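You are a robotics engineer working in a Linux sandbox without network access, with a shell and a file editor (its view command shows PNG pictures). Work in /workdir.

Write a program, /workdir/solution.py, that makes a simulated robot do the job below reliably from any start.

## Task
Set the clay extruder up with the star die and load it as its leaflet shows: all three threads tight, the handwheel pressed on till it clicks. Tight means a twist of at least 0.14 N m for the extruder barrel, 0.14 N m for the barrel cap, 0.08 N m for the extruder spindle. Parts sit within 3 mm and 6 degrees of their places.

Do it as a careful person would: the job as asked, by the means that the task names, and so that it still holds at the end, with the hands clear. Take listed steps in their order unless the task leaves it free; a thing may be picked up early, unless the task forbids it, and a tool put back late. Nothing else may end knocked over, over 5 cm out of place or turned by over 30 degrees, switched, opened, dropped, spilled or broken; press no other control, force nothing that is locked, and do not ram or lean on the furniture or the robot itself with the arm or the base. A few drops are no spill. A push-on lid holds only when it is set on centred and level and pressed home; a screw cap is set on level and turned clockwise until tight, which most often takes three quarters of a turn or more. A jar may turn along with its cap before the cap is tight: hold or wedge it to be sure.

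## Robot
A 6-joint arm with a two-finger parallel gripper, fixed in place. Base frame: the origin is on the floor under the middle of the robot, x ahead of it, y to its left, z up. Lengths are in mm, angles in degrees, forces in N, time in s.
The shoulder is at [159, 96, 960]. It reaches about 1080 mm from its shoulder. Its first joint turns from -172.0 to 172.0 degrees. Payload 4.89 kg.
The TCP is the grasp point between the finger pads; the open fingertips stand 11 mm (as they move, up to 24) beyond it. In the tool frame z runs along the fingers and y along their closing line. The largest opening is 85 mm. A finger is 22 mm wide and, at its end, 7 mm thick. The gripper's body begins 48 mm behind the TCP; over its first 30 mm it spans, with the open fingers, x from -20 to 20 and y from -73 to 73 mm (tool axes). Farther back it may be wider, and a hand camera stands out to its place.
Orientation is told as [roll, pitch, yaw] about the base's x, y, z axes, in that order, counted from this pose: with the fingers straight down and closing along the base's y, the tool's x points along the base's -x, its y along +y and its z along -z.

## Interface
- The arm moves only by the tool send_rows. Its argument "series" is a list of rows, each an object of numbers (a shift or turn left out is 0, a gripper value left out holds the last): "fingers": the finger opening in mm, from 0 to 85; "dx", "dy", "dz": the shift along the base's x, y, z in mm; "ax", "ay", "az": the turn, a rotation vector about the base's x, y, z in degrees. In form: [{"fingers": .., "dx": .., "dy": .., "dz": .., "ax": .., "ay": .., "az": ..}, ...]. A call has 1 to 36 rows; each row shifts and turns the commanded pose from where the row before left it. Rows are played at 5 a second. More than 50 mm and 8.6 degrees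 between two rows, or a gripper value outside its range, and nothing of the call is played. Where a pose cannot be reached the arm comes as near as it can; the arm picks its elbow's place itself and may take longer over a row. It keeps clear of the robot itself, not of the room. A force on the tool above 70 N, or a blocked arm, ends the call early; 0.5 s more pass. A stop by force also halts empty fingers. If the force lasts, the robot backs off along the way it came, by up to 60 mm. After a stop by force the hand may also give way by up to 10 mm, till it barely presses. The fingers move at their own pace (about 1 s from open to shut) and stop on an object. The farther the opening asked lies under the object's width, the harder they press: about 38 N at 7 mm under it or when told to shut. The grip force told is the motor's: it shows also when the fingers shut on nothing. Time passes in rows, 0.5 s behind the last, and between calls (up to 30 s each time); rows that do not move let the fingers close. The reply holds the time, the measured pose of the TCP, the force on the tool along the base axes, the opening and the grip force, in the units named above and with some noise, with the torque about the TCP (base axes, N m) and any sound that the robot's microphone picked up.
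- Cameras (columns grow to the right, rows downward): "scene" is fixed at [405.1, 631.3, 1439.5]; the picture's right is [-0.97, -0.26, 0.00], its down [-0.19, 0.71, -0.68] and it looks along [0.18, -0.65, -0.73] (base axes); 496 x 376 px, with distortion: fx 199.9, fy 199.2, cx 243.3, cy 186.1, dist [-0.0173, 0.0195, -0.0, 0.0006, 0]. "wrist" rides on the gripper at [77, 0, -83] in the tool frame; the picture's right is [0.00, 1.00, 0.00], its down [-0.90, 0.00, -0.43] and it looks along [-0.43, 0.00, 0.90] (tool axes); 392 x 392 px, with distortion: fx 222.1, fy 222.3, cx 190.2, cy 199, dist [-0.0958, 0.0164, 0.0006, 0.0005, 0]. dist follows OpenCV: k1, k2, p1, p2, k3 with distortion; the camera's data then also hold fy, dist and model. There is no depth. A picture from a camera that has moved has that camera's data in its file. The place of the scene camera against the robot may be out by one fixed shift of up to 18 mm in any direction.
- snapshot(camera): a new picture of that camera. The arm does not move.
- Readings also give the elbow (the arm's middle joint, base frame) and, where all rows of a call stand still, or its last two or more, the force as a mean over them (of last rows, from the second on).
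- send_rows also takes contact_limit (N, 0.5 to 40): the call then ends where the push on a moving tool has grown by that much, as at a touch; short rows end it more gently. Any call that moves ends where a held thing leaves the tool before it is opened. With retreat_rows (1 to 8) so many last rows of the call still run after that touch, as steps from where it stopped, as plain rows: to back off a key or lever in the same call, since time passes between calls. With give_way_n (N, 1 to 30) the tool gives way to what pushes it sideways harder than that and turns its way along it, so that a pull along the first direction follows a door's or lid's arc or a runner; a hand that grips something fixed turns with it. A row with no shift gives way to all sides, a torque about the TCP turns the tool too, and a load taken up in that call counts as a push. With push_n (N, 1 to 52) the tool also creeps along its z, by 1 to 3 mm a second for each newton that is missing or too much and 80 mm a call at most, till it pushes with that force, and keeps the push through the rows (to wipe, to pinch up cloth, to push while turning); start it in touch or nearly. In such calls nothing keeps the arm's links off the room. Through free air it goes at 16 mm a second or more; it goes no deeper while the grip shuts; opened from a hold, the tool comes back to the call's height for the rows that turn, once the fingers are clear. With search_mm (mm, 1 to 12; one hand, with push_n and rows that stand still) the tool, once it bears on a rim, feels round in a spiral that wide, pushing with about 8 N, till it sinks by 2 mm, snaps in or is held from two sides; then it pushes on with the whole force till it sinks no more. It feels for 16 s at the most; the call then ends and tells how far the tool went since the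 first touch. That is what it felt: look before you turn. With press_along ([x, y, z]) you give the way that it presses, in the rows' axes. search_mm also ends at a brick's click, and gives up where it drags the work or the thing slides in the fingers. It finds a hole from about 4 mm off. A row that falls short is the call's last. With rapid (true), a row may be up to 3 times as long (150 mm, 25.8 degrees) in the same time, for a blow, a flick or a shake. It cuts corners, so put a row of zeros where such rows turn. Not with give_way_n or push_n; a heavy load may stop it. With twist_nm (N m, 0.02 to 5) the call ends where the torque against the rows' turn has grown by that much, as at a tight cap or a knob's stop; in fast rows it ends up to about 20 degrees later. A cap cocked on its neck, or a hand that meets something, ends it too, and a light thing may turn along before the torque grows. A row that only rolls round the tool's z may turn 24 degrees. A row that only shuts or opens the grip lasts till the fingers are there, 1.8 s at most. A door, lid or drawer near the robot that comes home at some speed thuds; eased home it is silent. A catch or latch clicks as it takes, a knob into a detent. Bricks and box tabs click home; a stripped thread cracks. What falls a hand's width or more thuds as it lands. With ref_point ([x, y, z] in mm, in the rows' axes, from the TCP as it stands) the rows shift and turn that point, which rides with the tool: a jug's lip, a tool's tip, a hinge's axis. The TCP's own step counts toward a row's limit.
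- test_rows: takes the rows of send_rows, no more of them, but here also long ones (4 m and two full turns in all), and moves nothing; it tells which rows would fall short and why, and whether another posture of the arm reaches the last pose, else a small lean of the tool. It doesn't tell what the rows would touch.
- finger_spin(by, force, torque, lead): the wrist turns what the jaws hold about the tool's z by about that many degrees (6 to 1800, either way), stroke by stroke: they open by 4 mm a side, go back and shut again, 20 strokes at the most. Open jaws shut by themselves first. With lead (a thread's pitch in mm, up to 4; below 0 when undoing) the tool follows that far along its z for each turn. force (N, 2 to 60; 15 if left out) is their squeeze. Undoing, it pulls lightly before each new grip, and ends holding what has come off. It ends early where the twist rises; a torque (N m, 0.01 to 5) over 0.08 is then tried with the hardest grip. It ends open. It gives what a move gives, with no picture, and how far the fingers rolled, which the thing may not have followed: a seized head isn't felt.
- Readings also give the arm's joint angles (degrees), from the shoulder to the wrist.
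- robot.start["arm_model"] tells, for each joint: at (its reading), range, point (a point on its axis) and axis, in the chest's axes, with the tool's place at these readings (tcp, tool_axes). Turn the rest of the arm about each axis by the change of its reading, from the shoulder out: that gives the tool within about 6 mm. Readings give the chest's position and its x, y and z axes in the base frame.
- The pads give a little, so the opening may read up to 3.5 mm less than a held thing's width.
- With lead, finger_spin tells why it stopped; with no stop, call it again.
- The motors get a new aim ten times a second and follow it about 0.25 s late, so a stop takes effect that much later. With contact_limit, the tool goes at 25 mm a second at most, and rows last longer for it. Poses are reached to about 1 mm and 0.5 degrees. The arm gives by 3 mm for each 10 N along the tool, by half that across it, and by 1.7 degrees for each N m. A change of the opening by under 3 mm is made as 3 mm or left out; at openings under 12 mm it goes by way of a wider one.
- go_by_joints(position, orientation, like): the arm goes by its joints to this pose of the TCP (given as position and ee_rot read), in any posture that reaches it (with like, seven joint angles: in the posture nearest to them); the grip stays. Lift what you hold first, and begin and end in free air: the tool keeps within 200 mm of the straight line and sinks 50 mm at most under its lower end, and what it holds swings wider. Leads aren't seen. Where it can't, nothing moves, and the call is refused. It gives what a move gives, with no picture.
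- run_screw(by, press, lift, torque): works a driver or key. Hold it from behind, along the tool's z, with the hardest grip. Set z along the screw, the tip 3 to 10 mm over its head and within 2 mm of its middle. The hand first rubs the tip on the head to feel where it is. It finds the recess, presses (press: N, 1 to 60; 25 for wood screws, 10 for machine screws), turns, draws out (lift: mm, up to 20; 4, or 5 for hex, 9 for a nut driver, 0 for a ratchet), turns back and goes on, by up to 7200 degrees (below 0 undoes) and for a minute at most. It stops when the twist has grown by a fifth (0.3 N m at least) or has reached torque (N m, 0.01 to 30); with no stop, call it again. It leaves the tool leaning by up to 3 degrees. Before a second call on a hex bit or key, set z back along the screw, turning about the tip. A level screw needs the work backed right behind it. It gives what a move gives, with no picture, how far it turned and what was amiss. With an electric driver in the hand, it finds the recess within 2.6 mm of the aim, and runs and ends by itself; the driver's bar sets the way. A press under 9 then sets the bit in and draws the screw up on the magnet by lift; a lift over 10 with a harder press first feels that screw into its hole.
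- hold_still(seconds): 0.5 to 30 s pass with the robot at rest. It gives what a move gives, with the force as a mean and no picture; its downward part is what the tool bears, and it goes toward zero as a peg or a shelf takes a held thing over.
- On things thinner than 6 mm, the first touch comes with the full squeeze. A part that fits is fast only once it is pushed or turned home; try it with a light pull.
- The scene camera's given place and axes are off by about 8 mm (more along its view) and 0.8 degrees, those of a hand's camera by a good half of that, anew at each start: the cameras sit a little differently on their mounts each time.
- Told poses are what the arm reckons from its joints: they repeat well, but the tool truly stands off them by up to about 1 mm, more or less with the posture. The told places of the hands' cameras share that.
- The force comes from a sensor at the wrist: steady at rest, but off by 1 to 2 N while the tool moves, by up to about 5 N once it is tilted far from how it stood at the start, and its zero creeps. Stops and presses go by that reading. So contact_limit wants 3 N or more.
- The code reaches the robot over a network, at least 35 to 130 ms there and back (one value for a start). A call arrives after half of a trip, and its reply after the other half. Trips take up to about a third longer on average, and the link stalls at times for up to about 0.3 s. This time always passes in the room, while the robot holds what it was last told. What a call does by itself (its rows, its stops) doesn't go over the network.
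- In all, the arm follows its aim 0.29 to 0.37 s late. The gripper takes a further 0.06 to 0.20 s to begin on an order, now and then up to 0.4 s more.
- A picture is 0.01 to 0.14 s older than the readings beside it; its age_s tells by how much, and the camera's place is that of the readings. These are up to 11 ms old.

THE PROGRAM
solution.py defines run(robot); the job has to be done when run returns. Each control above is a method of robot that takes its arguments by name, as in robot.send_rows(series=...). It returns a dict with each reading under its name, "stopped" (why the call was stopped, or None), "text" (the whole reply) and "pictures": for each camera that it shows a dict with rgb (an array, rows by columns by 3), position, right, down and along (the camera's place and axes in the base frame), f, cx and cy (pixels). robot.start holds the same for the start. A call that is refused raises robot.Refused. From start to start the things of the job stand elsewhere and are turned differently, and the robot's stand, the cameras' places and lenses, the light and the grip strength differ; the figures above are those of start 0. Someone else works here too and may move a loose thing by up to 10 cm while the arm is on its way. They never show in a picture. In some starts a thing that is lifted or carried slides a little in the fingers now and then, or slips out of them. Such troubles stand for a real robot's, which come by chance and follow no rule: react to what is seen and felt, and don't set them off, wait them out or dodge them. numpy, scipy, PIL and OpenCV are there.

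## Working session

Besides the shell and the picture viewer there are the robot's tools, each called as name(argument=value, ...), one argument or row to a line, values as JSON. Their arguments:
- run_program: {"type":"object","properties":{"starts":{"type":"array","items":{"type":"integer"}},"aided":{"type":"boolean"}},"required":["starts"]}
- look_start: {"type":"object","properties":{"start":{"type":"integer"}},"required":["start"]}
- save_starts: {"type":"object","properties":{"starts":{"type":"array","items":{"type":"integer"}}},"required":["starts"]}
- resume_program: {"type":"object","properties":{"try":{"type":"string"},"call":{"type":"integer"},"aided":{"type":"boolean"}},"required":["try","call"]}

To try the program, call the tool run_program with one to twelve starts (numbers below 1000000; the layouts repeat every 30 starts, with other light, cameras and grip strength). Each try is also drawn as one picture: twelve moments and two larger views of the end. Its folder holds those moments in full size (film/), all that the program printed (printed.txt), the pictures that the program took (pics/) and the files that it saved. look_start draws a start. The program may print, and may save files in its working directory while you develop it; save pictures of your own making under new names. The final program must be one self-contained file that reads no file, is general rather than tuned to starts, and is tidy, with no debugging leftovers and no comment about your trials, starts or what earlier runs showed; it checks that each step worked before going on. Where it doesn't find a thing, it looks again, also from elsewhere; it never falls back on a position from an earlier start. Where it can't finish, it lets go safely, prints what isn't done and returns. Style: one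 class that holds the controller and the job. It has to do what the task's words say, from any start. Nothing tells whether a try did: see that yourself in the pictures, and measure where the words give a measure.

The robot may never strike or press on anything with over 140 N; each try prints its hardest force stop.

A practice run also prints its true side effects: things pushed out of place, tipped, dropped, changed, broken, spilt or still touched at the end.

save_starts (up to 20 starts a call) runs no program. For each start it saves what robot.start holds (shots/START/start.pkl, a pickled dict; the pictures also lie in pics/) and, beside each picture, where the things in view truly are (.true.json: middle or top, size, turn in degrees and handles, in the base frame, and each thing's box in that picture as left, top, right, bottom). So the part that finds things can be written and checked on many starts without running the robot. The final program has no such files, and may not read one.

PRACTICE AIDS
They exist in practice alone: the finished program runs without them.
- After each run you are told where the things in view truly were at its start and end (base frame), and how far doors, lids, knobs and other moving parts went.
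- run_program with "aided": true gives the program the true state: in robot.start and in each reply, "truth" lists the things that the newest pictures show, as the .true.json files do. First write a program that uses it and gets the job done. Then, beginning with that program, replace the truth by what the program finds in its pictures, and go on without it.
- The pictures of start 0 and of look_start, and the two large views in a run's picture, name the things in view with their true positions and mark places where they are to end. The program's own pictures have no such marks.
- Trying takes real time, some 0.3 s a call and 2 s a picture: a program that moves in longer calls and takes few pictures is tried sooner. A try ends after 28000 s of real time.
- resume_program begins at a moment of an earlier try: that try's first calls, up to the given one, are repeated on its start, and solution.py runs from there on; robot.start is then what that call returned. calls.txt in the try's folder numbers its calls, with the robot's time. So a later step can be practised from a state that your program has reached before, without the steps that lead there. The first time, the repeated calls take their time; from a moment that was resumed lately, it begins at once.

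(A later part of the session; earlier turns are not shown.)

View /workdir/tmp/ends043.png

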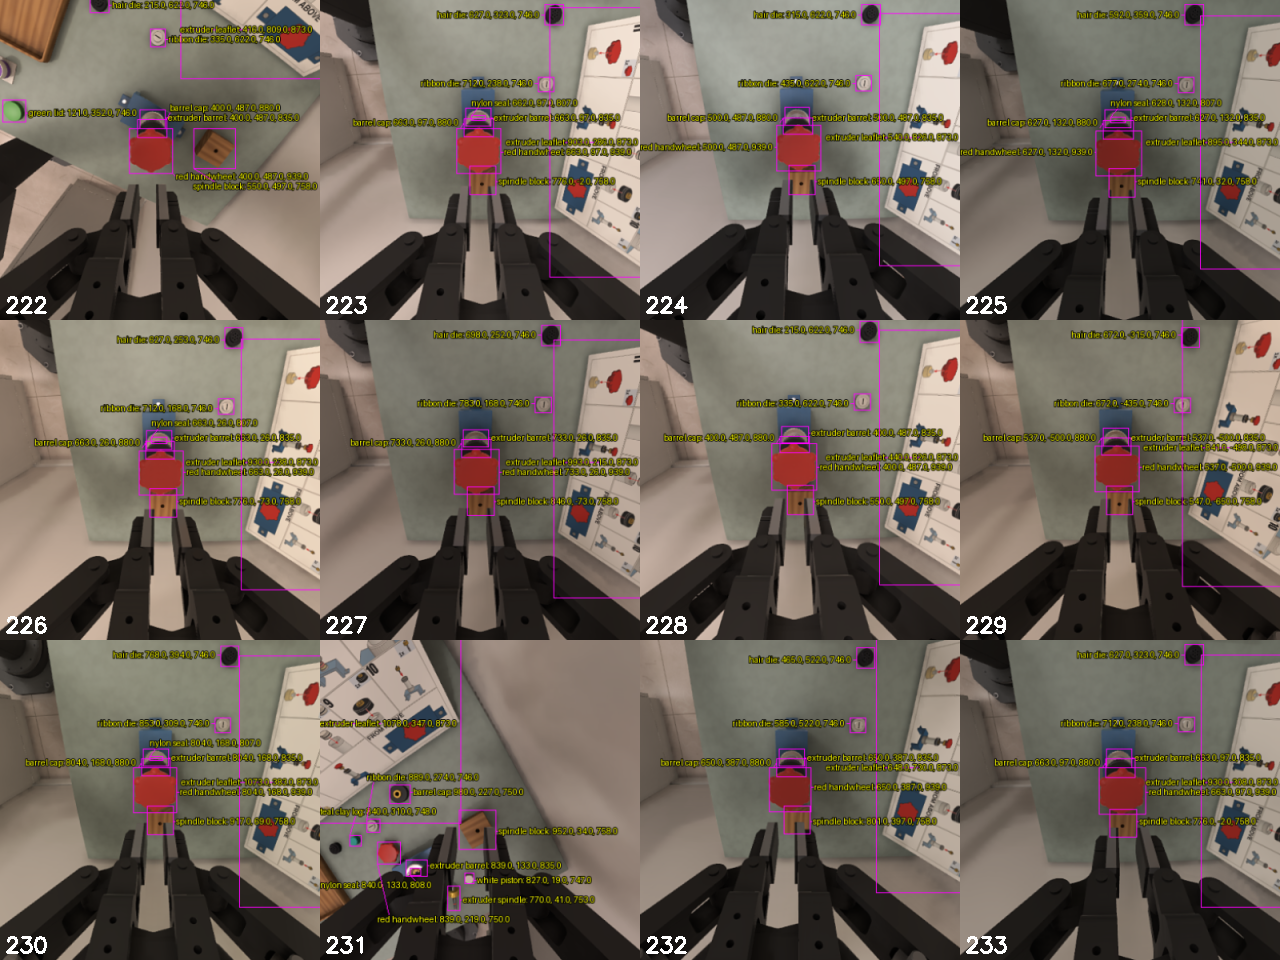

